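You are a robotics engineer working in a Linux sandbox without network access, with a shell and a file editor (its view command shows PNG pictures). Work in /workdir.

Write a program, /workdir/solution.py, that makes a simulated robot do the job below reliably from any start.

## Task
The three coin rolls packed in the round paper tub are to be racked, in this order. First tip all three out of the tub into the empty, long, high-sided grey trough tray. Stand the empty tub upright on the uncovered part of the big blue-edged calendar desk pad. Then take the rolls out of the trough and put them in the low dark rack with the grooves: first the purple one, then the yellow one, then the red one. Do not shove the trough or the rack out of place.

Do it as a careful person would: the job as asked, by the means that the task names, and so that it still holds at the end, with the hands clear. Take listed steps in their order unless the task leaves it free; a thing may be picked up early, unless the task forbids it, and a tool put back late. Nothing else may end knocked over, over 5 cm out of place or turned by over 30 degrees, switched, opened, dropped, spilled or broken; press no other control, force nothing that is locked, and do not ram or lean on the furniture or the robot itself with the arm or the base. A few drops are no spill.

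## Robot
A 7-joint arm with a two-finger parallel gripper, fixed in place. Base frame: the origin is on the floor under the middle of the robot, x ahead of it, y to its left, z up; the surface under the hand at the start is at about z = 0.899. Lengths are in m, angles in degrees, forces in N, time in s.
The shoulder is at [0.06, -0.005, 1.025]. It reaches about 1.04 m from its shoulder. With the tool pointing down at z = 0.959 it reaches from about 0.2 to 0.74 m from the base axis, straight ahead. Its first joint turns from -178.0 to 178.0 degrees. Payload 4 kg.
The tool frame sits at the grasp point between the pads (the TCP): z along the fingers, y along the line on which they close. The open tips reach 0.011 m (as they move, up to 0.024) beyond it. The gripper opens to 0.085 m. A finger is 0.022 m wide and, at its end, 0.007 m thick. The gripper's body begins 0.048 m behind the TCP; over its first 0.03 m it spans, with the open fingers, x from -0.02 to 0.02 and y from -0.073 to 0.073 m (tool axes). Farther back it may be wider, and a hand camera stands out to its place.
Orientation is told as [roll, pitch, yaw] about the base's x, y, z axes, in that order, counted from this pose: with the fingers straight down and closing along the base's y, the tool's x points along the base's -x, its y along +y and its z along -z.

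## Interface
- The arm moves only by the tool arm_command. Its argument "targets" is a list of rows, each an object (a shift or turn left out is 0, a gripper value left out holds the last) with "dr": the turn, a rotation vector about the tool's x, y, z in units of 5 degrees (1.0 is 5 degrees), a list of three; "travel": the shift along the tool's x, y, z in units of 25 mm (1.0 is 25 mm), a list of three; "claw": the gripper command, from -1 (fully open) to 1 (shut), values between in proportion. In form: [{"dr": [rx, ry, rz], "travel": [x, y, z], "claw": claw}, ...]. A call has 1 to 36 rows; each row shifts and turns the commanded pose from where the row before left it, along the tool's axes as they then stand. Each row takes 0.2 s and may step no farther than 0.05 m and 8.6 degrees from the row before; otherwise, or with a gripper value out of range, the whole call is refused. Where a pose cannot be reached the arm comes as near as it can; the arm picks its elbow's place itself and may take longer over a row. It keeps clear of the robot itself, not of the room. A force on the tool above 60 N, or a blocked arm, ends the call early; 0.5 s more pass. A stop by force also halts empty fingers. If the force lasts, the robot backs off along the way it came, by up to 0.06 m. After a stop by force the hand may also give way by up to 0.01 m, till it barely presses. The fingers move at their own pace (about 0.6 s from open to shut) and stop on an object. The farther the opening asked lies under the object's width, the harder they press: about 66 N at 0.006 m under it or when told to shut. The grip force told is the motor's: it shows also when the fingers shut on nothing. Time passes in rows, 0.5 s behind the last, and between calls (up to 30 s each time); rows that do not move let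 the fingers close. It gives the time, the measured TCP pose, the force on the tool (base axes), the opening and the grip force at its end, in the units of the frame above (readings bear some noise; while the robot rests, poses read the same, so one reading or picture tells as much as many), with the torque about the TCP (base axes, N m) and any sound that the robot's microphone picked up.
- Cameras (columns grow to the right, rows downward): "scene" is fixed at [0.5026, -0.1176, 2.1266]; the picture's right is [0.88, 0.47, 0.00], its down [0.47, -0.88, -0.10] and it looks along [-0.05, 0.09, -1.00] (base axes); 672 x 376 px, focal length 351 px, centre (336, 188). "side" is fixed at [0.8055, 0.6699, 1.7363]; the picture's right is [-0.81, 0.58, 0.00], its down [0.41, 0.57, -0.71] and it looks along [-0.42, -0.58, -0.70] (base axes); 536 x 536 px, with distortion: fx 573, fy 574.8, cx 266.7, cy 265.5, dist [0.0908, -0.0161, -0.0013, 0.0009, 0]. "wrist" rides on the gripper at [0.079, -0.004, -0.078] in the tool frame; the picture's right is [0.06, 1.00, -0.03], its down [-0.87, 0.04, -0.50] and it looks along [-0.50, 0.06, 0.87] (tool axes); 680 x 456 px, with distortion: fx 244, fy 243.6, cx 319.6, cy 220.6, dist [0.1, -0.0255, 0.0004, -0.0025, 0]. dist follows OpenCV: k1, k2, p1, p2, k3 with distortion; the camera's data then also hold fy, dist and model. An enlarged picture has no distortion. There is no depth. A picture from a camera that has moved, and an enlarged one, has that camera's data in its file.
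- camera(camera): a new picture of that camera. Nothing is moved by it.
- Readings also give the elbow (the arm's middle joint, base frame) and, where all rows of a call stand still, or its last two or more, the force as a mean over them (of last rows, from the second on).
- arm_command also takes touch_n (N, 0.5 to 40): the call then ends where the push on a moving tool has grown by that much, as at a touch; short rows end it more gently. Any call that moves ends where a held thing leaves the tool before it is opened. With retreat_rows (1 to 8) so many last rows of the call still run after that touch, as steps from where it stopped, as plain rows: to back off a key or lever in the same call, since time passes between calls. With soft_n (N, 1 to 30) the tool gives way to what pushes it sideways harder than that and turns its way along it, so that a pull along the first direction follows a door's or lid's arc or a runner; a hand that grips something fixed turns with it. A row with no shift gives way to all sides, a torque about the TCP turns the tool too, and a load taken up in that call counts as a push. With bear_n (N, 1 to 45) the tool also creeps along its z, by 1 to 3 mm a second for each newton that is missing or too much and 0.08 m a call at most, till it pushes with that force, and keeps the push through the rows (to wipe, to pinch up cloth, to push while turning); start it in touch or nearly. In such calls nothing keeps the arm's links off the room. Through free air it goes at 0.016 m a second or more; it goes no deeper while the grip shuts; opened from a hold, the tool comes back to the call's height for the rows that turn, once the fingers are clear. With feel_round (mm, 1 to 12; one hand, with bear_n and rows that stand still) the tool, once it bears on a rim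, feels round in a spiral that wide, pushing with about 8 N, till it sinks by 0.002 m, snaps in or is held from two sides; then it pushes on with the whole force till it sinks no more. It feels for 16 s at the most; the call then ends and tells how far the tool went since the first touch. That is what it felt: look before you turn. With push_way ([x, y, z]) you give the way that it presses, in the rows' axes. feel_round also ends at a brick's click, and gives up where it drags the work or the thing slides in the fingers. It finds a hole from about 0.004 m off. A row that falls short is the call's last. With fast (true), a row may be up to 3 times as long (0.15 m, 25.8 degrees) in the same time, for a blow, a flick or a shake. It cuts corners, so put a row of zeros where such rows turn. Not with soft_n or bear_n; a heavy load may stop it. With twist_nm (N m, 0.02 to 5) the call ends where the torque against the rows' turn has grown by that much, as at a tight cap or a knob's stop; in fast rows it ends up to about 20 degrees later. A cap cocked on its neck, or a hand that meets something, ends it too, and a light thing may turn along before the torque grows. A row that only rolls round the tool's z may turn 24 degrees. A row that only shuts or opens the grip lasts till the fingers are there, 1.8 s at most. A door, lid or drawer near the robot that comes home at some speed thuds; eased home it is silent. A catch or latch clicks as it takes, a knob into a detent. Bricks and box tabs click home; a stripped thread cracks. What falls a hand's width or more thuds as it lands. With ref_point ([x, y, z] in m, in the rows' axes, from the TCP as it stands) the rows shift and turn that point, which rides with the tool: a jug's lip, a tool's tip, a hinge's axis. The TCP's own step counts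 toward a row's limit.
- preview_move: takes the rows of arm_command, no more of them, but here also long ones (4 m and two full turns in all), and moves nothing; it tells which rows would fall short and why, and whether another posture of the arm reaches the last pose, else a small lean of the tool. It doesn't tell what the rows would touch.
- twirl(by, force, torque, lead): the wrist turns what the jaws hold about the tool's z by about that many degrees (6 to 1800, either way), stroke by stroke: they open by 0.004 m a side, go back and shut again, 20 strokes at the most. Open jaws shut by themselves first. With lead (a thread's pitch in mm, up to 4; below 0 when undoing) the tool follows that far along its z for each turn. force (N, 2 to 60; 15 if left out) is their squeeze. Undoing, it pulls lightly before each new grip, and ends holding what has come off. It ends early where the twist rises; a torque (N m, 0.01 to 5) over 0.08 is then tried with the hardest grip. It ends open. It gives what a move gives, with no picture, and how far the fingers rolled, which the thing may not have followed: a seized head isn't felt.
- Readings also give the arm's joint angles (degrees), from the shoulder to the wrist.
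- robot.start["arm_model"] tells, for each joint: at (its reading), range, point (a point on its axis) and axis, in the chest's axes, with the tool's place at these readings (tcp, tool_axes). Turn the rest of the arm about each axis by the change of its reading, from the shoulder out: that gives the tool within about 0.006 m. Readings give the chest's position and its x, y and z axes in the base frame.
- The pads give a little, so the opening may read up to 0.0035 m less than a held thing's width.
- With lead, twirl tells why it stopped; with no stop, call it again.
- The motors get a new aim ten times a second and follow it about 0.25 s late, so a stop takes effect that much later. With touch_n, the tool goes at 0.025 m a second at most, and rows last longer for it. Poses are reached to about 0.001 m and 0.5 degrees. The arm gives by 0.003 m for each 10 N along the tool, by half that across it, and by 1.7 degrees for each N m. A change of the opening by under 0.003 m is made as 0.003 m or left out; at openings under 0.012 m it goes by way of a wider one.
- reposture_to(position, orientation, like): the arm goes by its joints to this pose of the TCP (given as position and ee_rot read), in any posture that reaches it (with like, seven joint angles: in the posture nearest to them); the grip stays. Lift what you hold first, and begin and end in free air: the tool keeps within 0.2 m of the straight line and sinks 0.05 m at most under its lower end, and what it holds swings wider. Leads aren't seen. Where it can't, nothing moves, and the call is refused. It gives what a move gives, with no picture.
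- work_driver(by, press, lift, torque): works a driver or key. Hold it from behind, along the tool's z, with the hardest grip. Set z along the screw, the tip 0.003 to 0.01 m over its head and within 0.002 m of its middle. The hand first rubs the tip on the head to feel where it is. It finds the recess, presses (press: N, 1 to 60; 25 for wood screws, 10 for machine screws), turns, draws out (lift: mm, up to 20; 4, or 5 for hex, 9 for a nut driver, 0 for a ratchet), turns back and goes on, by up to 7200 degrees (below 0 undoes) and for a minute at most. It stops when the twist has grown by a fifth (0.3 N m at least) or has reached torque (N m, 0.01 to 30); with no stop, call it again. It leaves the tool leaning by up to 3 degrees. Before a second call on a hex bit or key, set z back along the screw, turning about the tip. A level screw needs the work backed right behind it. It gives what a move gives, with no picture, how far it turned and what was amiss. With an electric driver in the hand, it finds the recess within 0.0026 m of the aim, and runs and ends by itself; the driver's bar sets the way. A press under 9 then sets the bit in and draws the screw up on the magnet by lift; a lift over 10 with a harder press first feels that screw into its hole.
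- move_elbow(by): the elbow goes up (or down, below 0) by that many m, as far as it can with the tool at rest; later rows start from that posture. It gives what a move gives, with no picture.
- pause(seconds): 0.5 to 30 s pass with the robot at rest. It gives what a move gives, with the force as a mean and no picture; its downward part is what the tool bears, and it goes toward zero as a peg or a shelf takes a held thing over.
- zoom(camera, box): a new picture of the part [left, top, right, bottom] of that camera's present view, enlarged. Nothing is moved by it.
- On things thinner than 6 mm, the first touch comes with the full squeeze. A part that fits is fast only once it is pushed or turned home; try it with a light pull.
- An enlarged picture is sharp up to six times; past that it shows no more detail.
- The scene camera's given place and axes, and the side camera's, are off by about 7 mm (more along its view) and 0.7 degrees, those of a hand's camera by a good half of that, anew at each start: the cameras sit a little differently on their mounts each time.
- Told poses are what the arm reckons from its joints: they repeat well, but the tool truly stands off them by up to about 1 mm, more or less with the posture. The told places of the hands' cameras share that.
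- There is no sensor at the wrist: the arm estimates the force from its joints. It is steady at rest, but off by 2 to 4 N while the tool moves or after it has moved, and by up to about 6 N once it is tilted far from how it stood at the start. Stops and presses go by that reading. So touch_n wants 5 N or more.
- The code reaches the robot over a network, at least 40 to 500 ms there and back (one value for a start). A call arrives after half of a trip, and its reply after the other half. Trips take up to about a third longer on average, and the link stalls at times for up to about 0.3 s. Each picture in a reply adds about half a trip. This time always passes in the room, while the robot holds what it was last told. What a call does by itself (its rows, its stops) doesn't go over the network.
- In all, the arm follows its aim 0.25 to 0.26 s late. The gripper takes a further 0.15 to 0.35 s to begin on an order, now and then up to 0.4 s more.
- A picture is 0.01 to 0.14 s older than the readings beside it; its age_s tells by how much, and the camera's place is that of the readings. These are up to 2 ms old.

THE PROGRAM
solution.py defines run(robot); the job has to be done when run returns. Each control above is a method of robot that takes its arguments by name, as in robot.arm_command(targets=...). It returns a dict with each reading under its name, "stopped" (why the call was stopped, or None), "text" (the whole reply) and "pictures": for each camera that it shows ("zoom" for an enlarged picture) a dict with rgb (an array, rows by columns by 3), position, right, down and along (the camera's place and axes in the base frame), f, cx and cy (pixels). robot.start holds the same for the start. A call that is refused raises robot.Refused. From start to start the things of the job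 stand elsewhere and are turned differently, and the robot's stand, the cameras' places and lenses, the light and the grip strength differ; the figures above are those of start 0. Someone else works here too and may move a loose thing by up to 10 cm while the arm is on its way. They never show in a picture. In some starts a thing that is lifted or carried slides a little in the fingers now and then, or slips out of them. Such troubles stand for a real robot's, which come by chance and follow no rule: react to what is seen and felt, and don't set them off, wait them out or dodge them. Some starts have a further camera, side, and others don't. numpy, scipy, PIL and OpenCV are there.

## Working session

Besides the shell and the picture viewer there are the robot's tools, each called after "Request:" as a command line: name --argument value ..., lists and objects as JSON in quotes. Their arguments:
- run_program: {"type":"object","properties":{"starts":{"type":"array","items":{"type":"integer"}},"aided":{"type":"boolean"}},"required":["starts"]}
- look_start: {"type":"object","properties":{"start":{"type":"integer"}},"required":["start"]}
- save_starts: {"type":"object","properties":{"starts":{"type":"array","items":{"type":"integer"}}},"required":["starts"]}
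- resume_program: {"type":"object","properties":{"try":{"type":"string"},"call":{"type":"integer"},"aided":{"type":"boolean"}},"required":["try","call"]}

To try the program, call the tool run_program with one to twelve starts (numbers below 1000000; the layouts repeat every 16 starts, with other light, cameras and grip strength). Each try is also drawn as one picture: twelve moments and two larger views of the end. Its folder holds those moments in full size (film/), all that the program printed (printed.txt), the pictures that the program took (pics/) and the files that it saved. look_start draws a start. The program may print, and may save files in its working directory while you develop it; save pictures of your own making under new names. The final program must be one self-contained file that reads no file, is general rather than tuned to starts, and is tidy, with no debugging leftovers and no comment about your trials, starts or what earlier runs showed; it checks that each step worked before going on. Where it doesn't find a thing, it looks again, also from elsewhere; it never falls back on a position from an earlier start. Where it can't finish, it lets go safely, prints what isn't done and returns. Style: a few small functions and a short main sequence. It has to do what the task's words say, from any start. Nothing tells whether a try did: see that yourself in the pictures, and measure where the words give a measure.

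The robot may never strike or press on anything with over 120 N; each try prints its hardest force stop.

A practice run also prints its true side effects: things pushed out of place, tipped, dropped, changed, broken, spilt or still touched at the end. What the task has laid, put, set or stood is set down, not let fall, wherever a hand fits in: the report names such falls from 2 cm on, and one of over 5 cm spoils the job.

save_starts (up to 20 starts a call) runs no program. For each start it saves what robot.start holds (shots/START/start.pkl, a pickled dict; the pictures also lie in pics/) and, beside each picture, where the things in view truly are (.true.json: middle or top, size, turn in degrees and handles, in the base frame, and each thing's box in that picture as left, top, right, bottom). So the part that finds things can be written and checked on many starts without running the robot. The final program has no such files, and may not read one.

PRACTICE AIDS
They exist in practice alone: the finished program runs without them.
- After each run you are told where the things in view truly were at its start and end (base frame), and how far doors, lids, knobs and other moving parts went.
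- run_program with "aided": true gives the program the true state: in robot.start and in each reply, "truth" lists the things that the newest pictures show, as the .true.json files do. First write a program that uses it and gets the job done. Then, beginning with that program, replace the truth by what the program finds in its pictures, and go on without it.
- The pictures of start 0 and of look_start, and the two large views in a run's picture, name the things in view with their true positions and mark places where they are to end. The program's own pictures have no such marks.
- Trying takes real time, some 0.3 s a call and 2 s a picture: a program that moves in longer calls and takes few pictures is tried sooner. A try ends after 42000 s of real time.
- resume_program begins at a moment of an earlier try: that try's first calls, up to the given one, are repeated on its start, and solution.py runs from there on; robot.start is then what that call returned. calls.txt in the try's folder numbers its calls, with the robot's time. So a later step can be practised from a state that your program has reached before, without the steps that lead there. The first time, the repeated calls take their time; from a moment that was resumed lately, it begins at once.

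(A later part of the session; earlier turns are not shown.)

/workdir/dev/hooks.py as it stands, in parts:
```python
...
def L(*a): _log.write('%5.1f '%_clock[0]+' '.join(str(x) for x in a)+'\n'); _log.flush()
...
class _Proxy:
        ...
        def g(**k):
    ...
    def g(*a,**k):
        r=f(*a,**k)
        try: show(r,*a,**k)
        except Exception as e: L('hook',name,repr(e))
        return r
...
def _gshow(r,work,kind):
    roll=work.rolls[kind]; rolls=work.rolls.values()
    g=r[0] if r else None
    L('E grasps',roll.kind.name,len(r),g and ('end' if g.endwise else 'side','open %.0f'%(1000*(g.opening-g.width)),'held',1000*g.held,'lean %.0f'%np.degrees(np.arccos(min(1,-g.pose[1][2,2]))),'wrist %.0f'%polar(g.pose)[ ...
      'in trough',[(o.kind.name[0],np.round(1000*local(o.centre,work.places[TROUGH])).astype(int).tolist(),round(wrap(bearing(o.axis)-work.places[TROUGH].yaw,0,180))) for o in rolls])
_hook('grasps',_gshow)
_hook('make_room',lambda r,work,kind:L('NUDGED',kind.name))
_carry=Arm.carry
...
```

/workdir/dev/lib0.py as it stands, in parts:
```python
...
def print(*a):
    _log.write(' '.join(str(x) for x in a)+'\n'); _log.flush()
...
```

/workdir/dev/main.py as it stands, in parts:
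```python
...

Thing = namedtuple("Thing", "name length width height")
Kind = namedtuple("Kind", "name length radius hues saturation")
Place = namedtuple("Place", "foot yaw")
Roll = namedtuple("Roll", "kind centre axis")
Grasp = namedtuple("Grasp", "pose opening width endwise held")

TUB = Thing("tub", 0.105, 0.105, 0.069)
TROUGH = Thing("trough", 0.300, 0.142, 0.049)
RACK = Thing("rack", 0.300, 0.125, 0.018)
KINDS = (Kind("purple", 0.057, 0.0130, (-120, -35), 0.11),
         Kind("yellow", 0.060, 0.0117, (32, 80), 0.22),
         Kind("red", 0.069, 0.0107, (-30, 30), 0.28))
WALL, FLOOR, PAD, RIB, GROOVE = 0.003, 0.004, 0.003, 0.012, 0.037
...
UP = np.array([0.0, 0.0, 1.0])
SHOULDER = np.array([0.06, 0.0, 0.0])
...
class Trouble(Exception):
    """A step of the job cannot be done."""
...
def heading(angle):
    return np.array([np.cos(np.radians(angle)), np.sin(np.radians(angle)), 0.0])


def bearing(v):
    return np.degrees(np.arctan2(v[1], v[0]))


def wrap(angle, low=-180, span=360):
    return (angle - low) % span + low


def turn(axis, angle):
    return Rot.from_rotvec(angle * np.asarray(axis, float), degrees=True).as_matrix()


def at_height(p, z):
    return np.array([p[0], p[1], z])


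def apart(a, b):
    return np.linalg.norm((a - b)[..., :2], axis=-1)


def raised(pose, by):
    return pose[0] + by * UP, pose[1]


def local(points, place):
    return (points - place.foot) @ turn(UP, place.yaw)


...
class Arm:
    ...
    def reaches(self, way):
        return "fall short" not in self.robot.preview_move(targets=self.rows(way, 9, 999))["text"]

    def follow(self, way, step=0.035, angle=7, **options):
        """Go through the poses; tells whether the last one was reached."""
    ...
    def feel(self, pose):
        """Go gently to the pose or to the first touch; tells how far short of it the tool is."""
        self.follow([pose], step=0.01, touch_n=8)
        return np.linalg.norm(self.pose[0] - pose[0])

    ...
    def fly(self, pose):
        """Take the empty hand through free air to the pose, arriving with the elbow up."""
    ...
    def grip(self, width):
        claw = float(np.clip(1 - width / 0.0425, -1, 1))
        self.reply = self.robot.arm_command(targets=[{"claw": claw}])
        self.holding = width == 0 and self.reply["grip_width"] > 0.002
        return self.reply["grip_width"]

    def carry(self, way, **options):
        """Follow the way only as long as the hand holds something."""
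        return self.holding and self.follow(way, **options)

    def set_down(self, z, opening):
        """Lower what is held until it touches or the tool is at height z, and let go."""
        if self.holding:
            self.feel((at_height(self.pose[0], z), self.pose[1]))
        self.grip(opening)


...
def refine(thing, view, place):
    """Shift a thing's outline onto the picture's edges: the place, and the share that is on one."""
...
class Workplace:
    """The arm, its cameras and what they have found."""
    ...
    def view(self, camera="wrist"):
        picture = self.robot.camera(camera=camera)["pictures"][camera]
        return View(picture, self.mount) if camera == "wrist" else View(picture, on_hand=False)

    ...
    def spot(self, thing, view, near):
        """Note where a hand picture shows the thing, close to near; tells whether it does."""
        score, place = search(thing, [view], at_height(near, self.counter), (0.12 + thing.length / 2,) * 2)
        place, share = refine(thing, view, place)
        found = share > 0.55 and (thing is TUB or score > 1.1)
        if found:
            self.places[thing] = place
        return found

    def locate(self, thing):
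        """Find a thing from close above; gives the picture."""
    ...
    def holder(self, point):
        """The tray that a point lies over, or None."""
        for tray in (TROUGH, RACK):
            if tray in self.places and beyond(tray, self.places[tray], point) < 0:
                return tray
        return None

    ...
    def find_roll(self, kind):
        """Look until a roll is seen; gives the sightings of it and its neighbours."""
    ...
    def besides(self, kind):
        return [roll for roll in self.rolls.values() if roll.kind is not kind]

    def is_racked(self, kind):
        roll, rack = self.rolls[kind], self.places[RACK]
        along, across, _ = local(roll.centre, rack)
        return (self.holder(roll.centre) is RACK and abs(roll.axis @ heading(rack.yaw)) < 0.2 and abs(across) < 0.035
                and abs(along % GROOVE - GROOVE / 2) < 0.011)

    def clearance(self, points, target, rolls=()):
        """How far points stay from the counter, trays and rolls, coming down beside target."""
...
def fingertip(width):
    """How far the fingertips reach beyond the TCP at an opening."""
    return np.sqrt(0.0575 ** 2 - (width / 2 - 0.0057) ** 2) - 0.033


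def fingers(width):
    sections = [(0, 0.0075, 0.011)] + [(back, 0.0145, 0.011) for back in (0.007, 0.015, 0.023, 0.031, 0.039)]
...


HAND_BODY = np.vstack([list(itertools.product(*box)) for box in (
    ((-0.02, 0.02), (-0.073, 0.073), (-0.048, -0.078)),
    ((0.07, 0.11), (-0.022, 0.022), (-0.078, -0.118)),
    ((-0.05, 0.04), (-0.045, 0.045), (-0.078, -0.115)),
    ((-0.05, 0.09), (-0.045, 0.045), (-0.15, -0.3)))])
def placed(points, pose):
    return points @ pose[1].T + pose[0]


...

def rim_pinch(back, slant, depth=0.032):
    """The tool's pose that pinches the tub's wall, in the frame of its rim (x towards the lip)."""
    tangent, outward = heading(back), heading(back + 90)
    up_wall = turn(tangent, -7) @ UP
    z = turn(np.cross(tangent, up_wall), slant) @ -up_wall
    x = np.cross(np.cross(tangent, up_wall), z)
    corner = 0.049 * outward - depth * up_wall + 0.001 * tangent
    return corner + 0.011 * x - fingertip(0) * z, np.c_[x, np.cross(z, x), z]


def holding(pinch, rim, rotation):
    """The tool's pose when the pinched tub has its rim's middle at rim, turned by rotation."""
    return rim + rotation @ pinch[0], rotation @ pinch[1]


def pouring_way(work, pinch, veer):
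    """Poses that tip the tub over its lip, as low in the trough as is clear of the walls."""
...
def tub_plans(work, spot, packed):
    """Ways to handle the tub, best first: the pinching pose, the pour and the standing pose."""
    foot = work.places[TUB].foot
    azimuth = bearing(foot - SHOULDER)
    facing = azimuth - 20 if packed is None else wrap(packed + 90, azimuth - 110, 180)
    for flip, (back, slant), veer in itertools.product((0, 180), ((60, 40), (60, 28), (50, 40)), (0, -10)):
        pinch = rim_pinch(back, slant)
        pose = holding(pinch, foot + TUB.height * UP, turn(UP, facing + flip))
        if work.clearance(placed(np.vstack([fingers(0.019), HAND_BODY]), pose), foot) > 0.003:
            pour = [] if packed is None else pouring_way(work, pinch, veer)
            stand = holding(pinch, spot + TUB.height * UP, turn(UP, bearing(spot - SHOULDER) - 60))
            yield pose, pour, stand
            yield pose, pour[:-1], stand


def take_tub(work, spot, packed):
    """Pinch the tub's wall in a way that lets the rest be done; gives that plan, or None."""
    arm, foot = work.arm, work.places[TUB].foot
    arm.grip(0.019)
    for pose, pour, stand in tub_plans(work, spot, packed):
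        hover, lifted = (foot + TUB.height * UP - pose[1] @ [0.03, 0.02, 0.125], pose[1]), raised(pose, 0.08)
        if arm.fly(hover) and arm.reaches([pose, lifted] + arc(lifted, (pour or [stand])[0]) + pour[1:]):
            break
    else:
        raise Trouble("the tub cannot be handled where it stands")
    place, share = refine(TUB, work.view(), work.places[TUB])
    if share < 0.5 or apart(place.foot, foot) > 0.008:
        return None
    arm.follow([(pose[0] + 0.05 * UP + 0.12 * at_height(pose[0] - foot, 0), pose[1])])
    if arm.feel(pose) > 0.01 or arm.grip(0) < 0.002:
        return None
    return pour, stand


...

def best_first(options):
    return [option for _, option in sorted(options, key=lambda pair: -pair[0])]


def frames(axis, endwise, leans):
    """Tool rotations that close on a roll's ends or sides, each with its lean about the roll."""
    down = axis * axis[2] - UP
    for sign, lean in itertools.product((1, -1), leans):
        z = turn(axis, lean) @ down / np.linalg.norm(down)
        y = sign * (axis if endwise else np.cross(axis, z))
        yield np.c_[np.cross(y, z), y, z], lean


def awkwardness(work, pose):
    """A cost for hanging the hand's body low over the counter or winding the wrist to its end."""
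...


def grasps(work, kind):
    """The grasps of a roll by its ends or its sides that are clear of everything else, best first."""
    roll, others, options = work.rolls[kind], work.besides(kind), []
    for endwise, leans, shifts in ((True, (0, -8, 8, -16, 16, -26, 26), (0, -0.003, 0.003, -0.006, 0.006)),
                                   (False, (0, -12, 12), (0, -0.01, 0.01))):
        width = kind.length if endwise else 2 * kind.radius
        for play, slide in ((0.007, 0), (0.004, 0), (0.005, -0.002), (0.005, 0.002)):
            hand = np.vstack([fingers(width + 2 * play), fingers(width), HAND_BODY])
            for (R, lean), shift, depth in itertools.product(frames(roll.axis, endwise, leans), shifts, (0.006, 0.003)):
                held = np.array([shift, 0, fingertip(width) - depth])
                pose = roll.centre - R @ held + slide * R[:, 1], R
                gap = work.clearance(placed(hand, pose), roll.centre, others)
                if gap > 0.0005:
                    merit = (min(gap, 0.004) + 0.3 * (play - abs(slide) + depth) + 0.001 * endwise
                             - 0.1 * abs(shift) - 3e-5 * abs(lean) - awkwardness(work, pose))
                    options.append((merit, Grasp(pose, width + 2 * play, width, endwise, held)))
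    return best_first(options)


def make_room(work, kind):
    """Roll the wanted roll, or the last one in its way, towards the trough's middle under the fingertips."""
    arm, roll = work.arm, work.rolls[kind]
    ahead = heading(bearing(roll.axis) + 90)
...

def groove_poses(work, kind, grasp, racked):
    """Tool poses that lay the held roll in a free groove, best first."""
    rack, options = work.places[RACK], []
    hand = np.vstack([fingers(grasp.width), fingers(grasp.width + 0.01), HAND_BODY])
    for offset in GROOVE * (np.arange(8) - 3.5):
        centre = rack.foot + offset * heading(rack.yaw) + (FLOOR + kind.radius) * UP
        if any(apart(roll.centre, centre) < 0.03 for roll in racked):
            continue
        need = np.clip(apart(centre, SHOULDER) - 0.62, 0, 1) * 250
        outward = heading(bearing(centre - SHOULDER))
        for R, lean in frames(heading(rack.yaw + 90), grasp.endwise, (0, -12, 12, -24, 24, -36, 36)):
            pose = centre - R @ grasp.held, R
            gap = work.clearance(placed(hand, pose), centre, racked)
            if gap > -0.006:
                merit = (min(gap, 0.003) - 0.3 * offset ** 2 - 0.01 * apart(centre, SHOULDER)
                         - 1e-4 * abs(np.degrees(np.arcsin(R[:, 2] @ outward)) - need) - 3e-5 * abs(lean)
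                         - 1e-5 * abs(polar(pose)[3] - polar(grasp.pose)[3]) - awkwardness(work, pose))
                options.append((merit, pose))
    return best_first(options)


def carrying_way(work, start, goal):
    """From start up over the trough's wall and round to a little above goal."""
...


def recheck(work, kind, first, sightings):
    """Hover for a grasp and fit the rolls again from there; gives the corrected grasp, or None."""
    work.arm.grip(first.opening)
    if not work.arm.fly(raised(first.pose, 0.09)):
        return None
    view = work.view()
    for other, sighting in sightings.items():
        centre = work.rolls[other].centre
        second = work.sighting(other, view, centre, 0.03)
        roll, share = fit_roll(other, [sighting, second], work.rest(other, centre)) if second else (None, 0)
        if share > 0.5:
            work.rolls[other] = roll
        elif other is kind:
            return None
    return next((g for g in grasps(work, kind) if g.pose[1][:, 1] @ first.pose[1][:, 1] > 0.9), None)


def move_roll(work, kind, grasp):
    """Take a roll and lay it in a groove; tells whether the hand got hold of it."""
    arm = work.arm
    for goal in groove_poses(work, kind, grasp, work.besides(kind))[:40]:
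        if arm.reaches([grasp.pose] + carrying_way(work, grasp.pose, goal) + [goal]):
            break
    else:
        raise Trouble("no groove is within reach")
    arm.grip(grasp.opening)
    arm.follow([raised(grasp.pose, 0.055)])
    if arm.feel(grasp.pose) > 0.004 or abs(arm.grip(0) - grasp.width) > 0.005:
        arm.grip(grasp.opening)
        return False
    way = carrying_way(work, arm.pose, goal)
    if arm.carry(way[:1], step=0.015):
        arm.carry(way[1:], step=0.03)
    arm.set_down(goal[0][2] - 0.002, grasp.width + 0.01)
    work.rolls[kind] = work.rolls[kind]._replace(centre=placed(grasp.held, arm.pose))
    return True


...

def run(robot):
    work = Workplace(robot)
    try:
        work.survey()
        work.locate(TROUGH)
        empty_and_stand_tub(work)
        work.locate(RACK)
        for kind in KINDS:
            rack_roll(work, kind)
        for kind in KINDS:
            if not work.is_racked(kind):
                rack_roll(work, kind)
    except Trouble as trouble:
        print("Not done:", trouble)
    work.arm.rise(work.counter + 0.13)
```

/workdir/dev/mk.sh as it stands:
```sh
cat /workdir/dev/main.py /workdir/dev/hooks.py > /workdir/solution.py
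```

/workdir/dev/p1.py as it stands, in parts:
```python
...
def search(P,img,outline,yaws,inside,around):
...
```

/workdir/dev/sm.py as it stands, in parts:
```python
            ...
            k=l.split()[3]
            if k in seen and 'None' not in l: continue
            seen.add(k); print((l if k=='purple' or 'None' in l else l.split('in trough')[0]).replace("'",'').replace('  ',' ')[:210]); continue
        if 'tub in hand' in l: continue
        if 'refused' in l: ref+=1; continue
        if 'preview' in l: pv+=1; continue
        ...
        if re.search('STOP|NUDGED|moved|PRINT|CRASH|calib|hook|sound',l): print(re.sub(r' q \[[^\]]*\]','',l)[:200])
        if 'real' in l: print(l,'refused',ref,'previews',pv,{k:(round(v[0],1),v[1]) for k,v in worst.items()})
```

```bash
cd /workdir && cp dev/main.py dev/main_v3.py && python - <<'E'
s=open('dev/main.py').read()
def rep(a,b,n=1):
    global s
    assert s.count(a)==n,(a,s.count(a)); s=s.replace(a,b)
def cut(a,b,new):
    global s
    i=s.index(a); j=s.index(b,i); s=s[:i]+new+s[j:]
rep('"name length width height")','"name length width height least_match")')
rep('0.105, 0.105, 0.069)','0.105, 0.105, 0.069, 1.45)'); rep('0.142, 0.049)','0.142, 0.049, 1.75)'); rep('0.125, 0.018)','0.125, 0.018, 2.1)')
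rep('(-120, -35), 0.11)','(-112, -40), 0.135)')
rep("""        place, share = refine(thing, view, place)
        found = share > 0.55 and (thing is TUB or score > 1.1)
        if found:
            self.places[thing] = place
        return found
""","""        fits = [refine(thing, view, place._replace(foot=place.foot + shift * heading(place.yaw)))
                for shift in ((0, -GROOVE, GROOVE) if thing is RACK else (0,))]
        place, share = max(fits, key=lambda fit: fit[1])
        if score + share < thing.least_match:
            return False
        self.places[thing] = place
        return True
""")
rep("""def local(points, place):""","""def backed(pose, by):
    return pose[0] - by * pose[1][:, 2], pose[1]


def local(points, place):""")
cut("def rim_pinch","def holding",'''def rim_pinch(slant):
    """The tool's pose that pinches the wall opposite the lip, in the rim's frame (x towards the lip)."""
    tangent = heading(90)
    up_wall = turn(tangent, -7) @ UP
    y = np.cross(tangent, up_wall)
    z = turn(y, slant) @ -up_wall
    x = np.cross(y, z)
    corner = 0.049 * heading(180) - 0.031 * up_wall + 0.001 * tangent
    return corner + 0.011 * x - fingertip(0) * z, np.c_[x, y, z]


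''')
cut("    facing = azimuth - 20 if","def take_tub",'''    facing = azimuth - 40 if packed is None else wrap(packed + 90, azimuth - 130, 180)
    for skew, slant, veer in itertools.product((0, 180, -20, 20), (33, 41, 24), (0, -10)):
        pinch = rim_pinch(slant)
        pose = holding(pinch, foot + TUB.height * UP, turn(UP, facing + skew))
        if work.clearance(placed(np.vstack([fingers(0.019), HAND_BODY]), pose), foot) > 0.003:
            pour = [] if packed is None else pouring_way(work, pinch, veer)
            stand = holding(pinch, spot + TUB.height * UP, turn(UP, bearing(spot - SHOULDER) - 80))
            yield pose, pour, stand
            yield pose, pour[:-1], stand


''')
rep('"pose opening width endwise held")','"pose opening width endwise held firm")')
cut("def grasps(","def groove_poses",'''def grasps(work, kind):
    """The grasps of a roll that are clear of everything else, best first."""
    roll, others, options = work.rolls[kind], work.besides(kind), []
    for style in STYLES:
        if options and not style.firm:
            break
        width = kind.length if style.endwise else 2 * kind.radius
        for play, slide in style.plays:
            hand = np.vstack([fingers(width + 2 * play), fingers(width), HAND_BODY])
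            for (R, lean), shift, depth in itertools.product(
                    frames(roll.axis, style.endwise, style.leans), both_ways(style.shifts), style.depths):
                held = np.array([shift, 0, fingertip(width) - depth])
                pose = roll.centre - R @ held + slide * R[:, 1], R
                gap = work.clearance(placed(hand, pose), roll.centre, others)
                if gap > 0.0005:
                    merit = (min(gap, 0.004 if style.firm else 0.001) + 0.3 * (play - abs(slide) + depth)
                             + 0.001 * style.endwise - 0.1 * abs(shift) - 3e-5 * abs(lean) - awkwardness(work, pose))
                    options.append((merit, Grasp(pose, width + 2 * play, width, style.endwise, held, style.firm)))
    return best_first(options)


''')
rep('''def best_first(options):''','''ROOMY = ((0.007, 0), (0.004, 0), (0.005, -0.002), (0.005, 0.002))
STYLES = (Style(True, True, (8, 16, 26), (0.003, 0.006), (0.006, 0.003), ROOMY),
          Style(False, True, (12,), (0.01,), (0.006, 0.003), ROOMY),
          Style(False, False, (12, 24, 34, 42), (0.012,), (0.002, 0, -0.002, -0.0035, -0.005), ((0.001, 0), (0.002, 0))))


def both_ways(amounts):
    return [0] + [sign * amount for amount in amounts for sign in (-1, 1)]


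def best_first(options):''')
rep('itertools.product((1, -1), leans)','itertools.product((1, -1), both_ways(leans))')
rep('(0, -12, 12, -24, 24, -36, 36)','(12, 24, 36)')
rep('''Grasp = namedtuple(''','''Style = namedtuple("Style", "endwise firm leans shifts depths plays")
Grasp = namedtuple(''')
cut("def move_roll","def run(",'''def take_roll(arm, grasp):
    """Close the hand on a roll; tells whether it holds it as planned."""
    arm.grip(grasp.opening)
    arm.follow([backed(grasp.pose, 0.06)])
    if arm.feel(grasp.pose) < 0.004 and abs(arm.grip(0) - grasp.width) < 0.005:
        return True
    arm.grip(grasp.opening)
    return False


def lay_in_rack(work, kind, grasp):
    """Take a roll and lay it in a groove; tells whether the hand got hold of it."""
    arm = work.arm
    for goal in groove_poses(work, kind, grasp, work.besides(kind))[:40]:
        if arm.reaches([grasp.pose] + carrying_way(work, grasp.pose, goal) + [goal]):
            break
    else:
        raise Trouble("no groove is within reach")
    if not take_roll(arm, grasp):
        return False
    way = carrying_way(work, arm.pose, goal)
    if arm.carry(way[:1], step=0.015):
        arm.carry(way[1:], step=0.03)
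    arm.set_down(goal[0][2] - 0.002, grasp.width + 0.01)
    work.rolls[kind] = work.rolls[kind]._replace(centre=placed(grasp.held, arm.pose))
    arm.follow([backed(arm.pose, 0.02)])
    return True


def make_room(work, kind, sightings):
    """Shift a hemmed-in roll, or the last one in its way, towards the middle of the trough."""
    arm, roll, middle = work.arm, work.rolls[kind], work.places[TROUGH].foot
    ahead = heading(bearing(roll.axis) + 90)
    ahead *= np.sign(ahead @ (middle - roll.centre))
    for other in sorted(work.besides(kind), key=lambda other: other.centre @ ahead):
        if 0 < (other.centre - roll.centre) @ ahead < 0.045 and apart(other.centre, roll.centre) < 0.065:
            roll = other
    grasp = choose_grasp(work, roll.kind, sightings)
    if grasp and take_roll(arm, grasp):
        p, R = arm.pose
        shift = 0.022 * ahead + np.clip(roll.axis @ (middle - p), -0.025, 0.025) * at_height(roll.axis, 0)
        arm.carry([(p + 0.002 * UP + share * shift, R) for share in (0.1, 1)], step=0.008)
        arm.set_down(p[2], grasp.opening)
        arm.follow([backed(arm.pose, 0.02)])


def rack_roll(work, kind):
    hemmed_in = False
    for _ in range(12):
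        sightings = work.find_roll(kind)
        if work.is_racked(kind):
            return
        if work.holder(work.rolls[kind].centre) is TROUGH and (hemmed_in or not any(g.firm for g in grasps(work, kind))):
            make_room(work, kind, sightings)
            hemmed_in = False
        else:
            grasp = choose_grasp(work, kind, sightings)
            hemmed_in = grasp and not (grasp.firm and lay_in_rack(work, kind, grasp))
    raise Trouble(f"the {kind.name} roll could not be racked")


''')
cut("def recheck","    view = work.view()\n    for other",'''def choose_grasp(work, kind, sightings):
    """Hover over a roll and fit the rolls again from there; gives the best grasp, or None."""
    first = next(iter(grasps(work, kind)), None)
    if not first:
        return None
    work.arm.grip(first.opening if first.endwise else 0.07)
    if not work.arm.fly(raised(backed(first.pose, 0.06), 0.035)):
        return None
''')
open('dev/main.py','w').write(s)
h=open('dev/hooks.py').read()
h=h.replace("lambda r,work,kind:L('NUDGED'","lambda r,work,kind,s:L('NUDGED'").replace("('end' if g.endwise else 'side',","('end' if g.endwise else 'side' if g.firm else 'TIP',")
open('dev/hooks.py','w').write(h)
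E
cat > dev/p8.py <<'E'

def _run(robot):
    robot.start=dict(robot.start); robot.start['pictures']={c:robot.camera(camera=c)['pictures'][c] for c in ('scene','wrist')}
    work=Workplace(robot); work.mount=np.array(MOUNT)/[1e3,1e3,1e3,57,57,57]
    z=work.counter=_T['narrow tray']['foot_top_z'][0]
    work.places[TROUGH]=Place(at_height(_T['narrow tray']['centre'],z),_T['narrow tray']['yaw']+90)
    work.locate(RACK)
    for kind in KINDS: rack_roll(work,kind)
E
grep calib runs/025_start45/log.txt; (cat dev/main.py dev/hooks.py dev/p8.py; echo "MOUNT=$(grep calib runs/025_start45/log.txt | sed -E 's/.*array\((\[.*\])\).*/\1/')") > solution.py; tail -1 solution.py
```

```text
 23.8 E calib (np.float64(0.8), array([ 1.6,  0.4, -2.5,  0.3,  0.1, -0.3]))
MOUNT=[ 1.6,  0.4, -2.5,  0.3,  0.1, -0.3]
```

Request:
resume_program --try "025_start45" --call 58 --aided true

```text
start 45: the program ran to its end; ended at 353 s after 112 calls; force stops 0; side effects: none; picture: runs/029_start45/film.png
truly, at the start (base frame, m): paper tub middle [0.447, 0.193, 0.931], turned -99.0 degrees; narrow tray middle [0.439, -0.038, 0.921], turned 1.0 degrees; desk pad top [0.442, 0.385, 0.899], turned -87.0 degrees; two euro coin roll middle [0.464, 0.191, 0.913], turned 81.0 degrees; coin roll tray middle [0.444, -0.43, 0.905], turned 80.0 degrees; one euro coin roll middle [0.43, 0.196, 0.912], turned 77.0 degrees; five cent coin roll middle [0.445, 0.194, 0.928], turned -100.0 degrees; player card middle [0.581, -0.009, 0.944], turned -87.0 degrees; ok key middle [0.591, 0.108, 0.93], slid to -0.0 (shut 0.0, open 0.002); player card middle [0.617, -0.007, 0.944], turned -87.0 degrees; pay out key middle [0.588, 0.16, 0.93], slid to -0.0 (shut 0.0, open 0.002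); plus ten key middle [0.629, 0.11, 0.93], slid to -0.0 (shut 0.0, open 0.002); plus five key middle [0.626, 0.162, 0.93], slid to -0.0 (shut 0.0, open 0.002); player card middle [0.653, -0.005, 0.944], turned -87.0 degrees; zero key middle [0.576, -0.116, 0.916], slid to -0.0 (shut 0.0, open 0.002); one key middle [0.601, -0.114, 0.916], slid to -0.0 (shut 0.0, open 0.002)
truly, at the end (base frame, m): paper tub middle [0.438, 0.409, 0.934], turned -94.0 degrees; narrow tray middle [0.44, -0.059, 0.921], turned -2.0 degrees; desk pad top [0.442, 0.385, 0.899], turned -87.0 degrees; two euro coin roll middle [0.447, -0.414, 0.914], turned -10.0 degrees; coin roll tray middle [0.443, -0.429, 0.905], turned 80.0 degrees; one euro coin roll middle [0.434, -0.487, 0.913], turned -10.0 degrees; five cent coin roll middle [0.459, -0.335, 0.912], turned 170.0 degrees; ten euro banknote middle [0.616, -0.264, 0.901], its own corners [[0.556, -0.303, 0.901], [0.683, -0.292, 0.901], [0.677, -0.226, 0.901], [0.55, -0.236, 0.901]], 100% lying open; plus key middle [0.581, -0.199, 0.916], slid to -0.0 (shut 0.0, open 0.002); receipt pad middle [0.663, -0.516, 0.899], turned -103.0 degrees; minus key middle [0.607, -0.198, 0.916], slid to -0.0 (shut 0.0, open 0.002); equals key middle [0.579, -0.171, 0.916], slid to -0.0 (shut 0.0, open 0.002); three key middle [0.605, -0.17, 0.916], slid to -0.0 (shut 0.0, open 0.002); times key middle [0.632, -0.196, 0.916], slid to -0.0 (shut 0.0, open 0.002); bell button middle [0.621, -0.681, 0.956], slid to -0.0 (shut 0.0, open 0.005); comma key middle [0.577, -0.144, 0.916], slid to -0.0 (shut 0.0, open 0.002)
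truly, parts that move: ok key slides from 0 (shut) to 2 (open) mm: -0 at the start, -0 to -0 on the way, -0 at the end; pay out key slides from 0 (shut) to 2 (open) mm: -0 at the start, -0 to -0 on the way, -0 at the end; plus ten key slides from 0 (shut) to 2 (open) mm: -0 at the start, -0 to -0 on the way, -0 at the end; plus five key slides from 0 (shut) to 2 (open) mm: -0 at the start, -0 to -0 on the way, -0 at the end; zero key slides from 0 (shut) to 2 (open) mm: -0 at the start, -0 to -0 on the way, -0 at the end; one key slides from 0 (shut) to 2 (open) mm: -0 at the start, -0 to -0 on the way, -0 at the end; comma key slides from 0 (shut) to 2 (open) mm: -0 at the start, -0 to -0 on the way, -0 at the end; equals key slides from 0 (shut) to 2 (open) mm: -0 at the start, -0 to -0 on the way, -0 at the end
```

```bash
cd /workdir && grep -E "grasps|NUDGED|moved|CRASH|arm_co 1 .* g [1-9]|STOP" runs/029*/log.txt | sed -E "s/ q \[[^]]*\]//; s/array//; s/'//g; s/ +/ /g" | cut -c1-200
```

```text
167.7 E grasps purple 120 (TIP, open 4, held, ([ 0., 0., 24.]), lean 24, wrist -8) in trough [(p, [-72, 37, 17], 65), (y, [-103, 36, 16], 73), (r, [-129, 32, 15], 75)]
167.7 E grasps purple 120 (TIP, open 4, held, ([ 0., 0., 24.]), lean 24, wrist -8) in trough [(p, [-72, 37, 17], 65), (y, [-103, 36, 16], 73), (r, [-129, 32, 15], 75)]
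174.7 E grasps purple 130 (TIP, open 4, held, ([ 0., 0., 24.]), lean 24, wrist -7) in trough [(p, [-72, 37, 17], 66), (y, [-103, 36, 16], 73), (r, [-129, 32, 15], 75)]
182.7 #14 arm_co 1 [0.4068, -0.1036, 0.9357] w 0.026 g 26 F [2.2, -2.1, 0.5] 
185.2 #16 arm_co 1 [0.4189, -0.0843, 0.9358] w 0.026 g 26 F [0.8, -2.8, -0.2] 
187.6 NUDGED purple
192.4 E grasps purple 128 (side, open 14, held, ([ 0., 0., 18.]), lean 0, wrist -10) in trough [(p, [-53, 25, 17], 66), (y, [-103, 36, 16], 73), (r, [-129, 32, 15], 75)]
192.4 E grasps purple 128 (side, open 14, held, ([ 0., 0., 18.]), lean 0, wrist -10) in trough [(p, [-53, 25, 17], 66), (y, [-103, 36, 16], 73), (r, [-129, 32, 15], 75)]
197.5 E grasps purple 128 (side, open 14, held, ([ 0., 0., 18.]), lean 0, wrist -10) in trough [(p, [-53, 25, 17], 66), (y, [-102, 36, 16], 72), (r, [-128, 32, 15], 74)]
205.7 #29 arm_co 1 [0.414, -0.0935, 0.9311] w 0.0256 g 26 F [-1.2, -1.7, 0.8] 
222.9 E grasps yellow 98 (TIP, open 4, held, ([ 0. , 0. , 26.2]), lean 24, wrist 3) in trough [(p, [-373, -9, 17], 80), (y, [-103, 36, 16], 72), (r, [-129, 32, 15], 75)]
222.9 E grasps yellow 98 (TIP, open 4, held, ([ 0. , 0. , 26.2]), lean 24, wrist 3) in trough [(p, [-373, -9, 17], 80), (y, [-103, 36, 16], 72), (r, [-129, 32, 15], 75)]
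229.2 E grasps yellow 98 (TIP, open 4, held, ([ 0. , 0. , 26.2]), lean 24, wrist 3) in trough [(p, [-373, -9, 17], 80), (y, [-102, 36, 16], 72), (r, [-128, 32, 15], 74)]
237.4 #46 arm_co 1 [0.407, -0.1331, 0.9369] w 0.0216 g 26 F [0.7, 0.3, 3.9] 
239.9 #48 arm_co 1 [0.4167, -0.1128, 0.9381] w 0.0212 g 26 F [0.9, -0.5, 4.1] 
243.1 NUDGED yellow
247.6 E grasps yellow 58 (side, open 14, held, ([ 0. , 0. , 21.2]), lean 12, wrist 2) in trough [(p, [-372, -9, 17], 80), (y, [-88, 28, 16], 72), (r, [-129, 32, 15], 75)]
247.6 E grasps yellow 58 (side, open 14, held, ([ 0. , 0. , 21.2]), lean 12, wrist 2) in trough [(p, [-372, -9, 17], 80), (y, [-88, 28, 16], 72), (r, [-129, 32, 15], 75)]
253.5 E grasps yellow 58 (side, open 14, held, ([ 0. , 0. , 21.2]), lean 12, wrist 2) in trough [(p, [-372, -9, 17], 80), (y, [-88, 28, 16], 72), (r, [-129, 33, 15], 75)]
262.1 #61 arm_co 1 [0.4116, -0.1256, 0.9326] w 0.0235 g 26 F [1.0, -0.8, 1.0] 
280.2 E grasps red 30 (TIP, open 4, held, ([12. , 0. , 26.3]), lean 34, wrist 9) in trough [(p, [-372, -9, 17], 80), (y, [-446, 4, 16], 80), (r, [-129, 32, 15], 75)]
280.2 E grasps red 30 (TIP, open 4, held, ([12. , 0. , 26.3]), lean 34, wrist 9) in trough [(p, [-372, -9, 17], 80), (y, [-446, 4, 16], 80), (r, [-129, 32, 15], 75)]
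286.8 E grasps red 38 (TIP, open 2, held, ([ 0. , 0. , 27.8]), lean 34, wrist 8) in trough [(p, [-372, -9, 17], 80), (y, [-446, 4, 16], 80), (r, [-128, 32, 15], 75)]
294.7 moved trough [0.439, -0.042, 0.921] -> [0.437, -0.055, 0.921] yaw -1.0 tilt 0
294.7 #78 arm_co 1 [0.4121, -0.1551, 0.9338] w 0.0 g 20 F [1.0, -2.1, 0.3] 
296.2 NUDGED red
301.1 E grasps red 24 (TIP, open 4, held, ([ 0. , 0. , 29.3]), lean 42, wrist 11) in trough [(p, [-358, -14, 17], 80), (y, [-433, -2, 16], 80), (r, [-130, 32, 15], 76)]
301.1 E grasps red 24 (TIP, open 4, held, ([ 0. , 0. , 29.3]), lean 42, wrist 11) in trough [(p, [-358, -14, 17], 80), (y, [-433, -2, 16], 80), (r, [-130, 32, 15], 76)]
307.9 E grasps red 26 (TIP, open 4, held, ([12. , 0. , 26.3]), lean 34, wrist 12) in trough [(p, [-358, -14, 17], 80), (y, [-433, -2, 16], 80), (r, [-129, 32, 15], 76)]
315.9 moved trough [0.437, -0.055, 0.921] -> [0.439, -0.059, 0.921] yaw -2.0 tilt 0
315.9 #89 arm_co 1 [0.3949, -0.1687, 0.9338] w 0.0195 g 26 F [-0.5, -1.5, 4.1] 
318.5 #91 arm_co 1 [0.4136, -0.1501, 0.9349] w 0.0189 g 26 F [1.7, -2.4, 4.4] 
321.2 NUDGED red
326.0 E grasps red 64 (side, open 10, held, ([ 0. , 0. , 18.3]), lean 0, wrist 11) in trough [(p, [-354, -20, 17], 82), (y, [-429, -9, 16], 82), (r, [-114, 15, 15], 77)]
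326.0 E grasps red 64 (side, open 10, held, ([ 0. , 0. , 18.3]), lean 0, wrist 11) in trough [(p, [-354, -20, 17], 82), (y, [-429, -9, 16], 82), (r, [-114, 15, 15], 77)]
330.9 E grasps red 72 (side, open 10, held, ([ 0. , 0. , 18.3]), lean 0, wrist 10) in trough [(p, [-354, -20, 17], 82), (y, [-429, -9, 16], 82), (r, [-114, 15, 15], 77)]
339.2 #104 arm_co 1 [0.4215, -0.1705, 0.9286] w 0.0216 g 26 F [0.9, -0.1, -0.2] 
347.5 #108 arm_co 1 [0.4594, -0.3395, 0.9277] w 0.0309 g 5 F [1.9, -1.4, 4.4] 
```

```bash
cd /workdir && sh dev/mk.sh && python - <<'E'
s=open('dev/sm.py').read()
s=s.replace("        if 'tub in hand' in l: continue\n","        if 'tub in hand' in l: tilts.append(re.search(r'tilt (\\d+)',l)[1]); continue\n        m=re.search(r' g (\\d+) F',l); qm=max(qm,int(m[1])) if m else qm\n")
s=s.replace("qm=0\n","qm=0; tilts=[]\n").replace("print(l,'refused'","print(l,'grip',qm,'tilts',*tilts,'refused'")
s=s.replace("if k in seen and 'None' not in l: continue","if k in seen and 'None' not in l or k!='purple' and 'TIP' not in l and 'None' not in l: continue").replace("if k=='purple' or 'None' in l else","if k=='purple' or 'None' in l or 'TIP' in l else").replace("|calib|","|")
open('dev/sm.py','w').write(s)
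E
```

```text
(no output)
```

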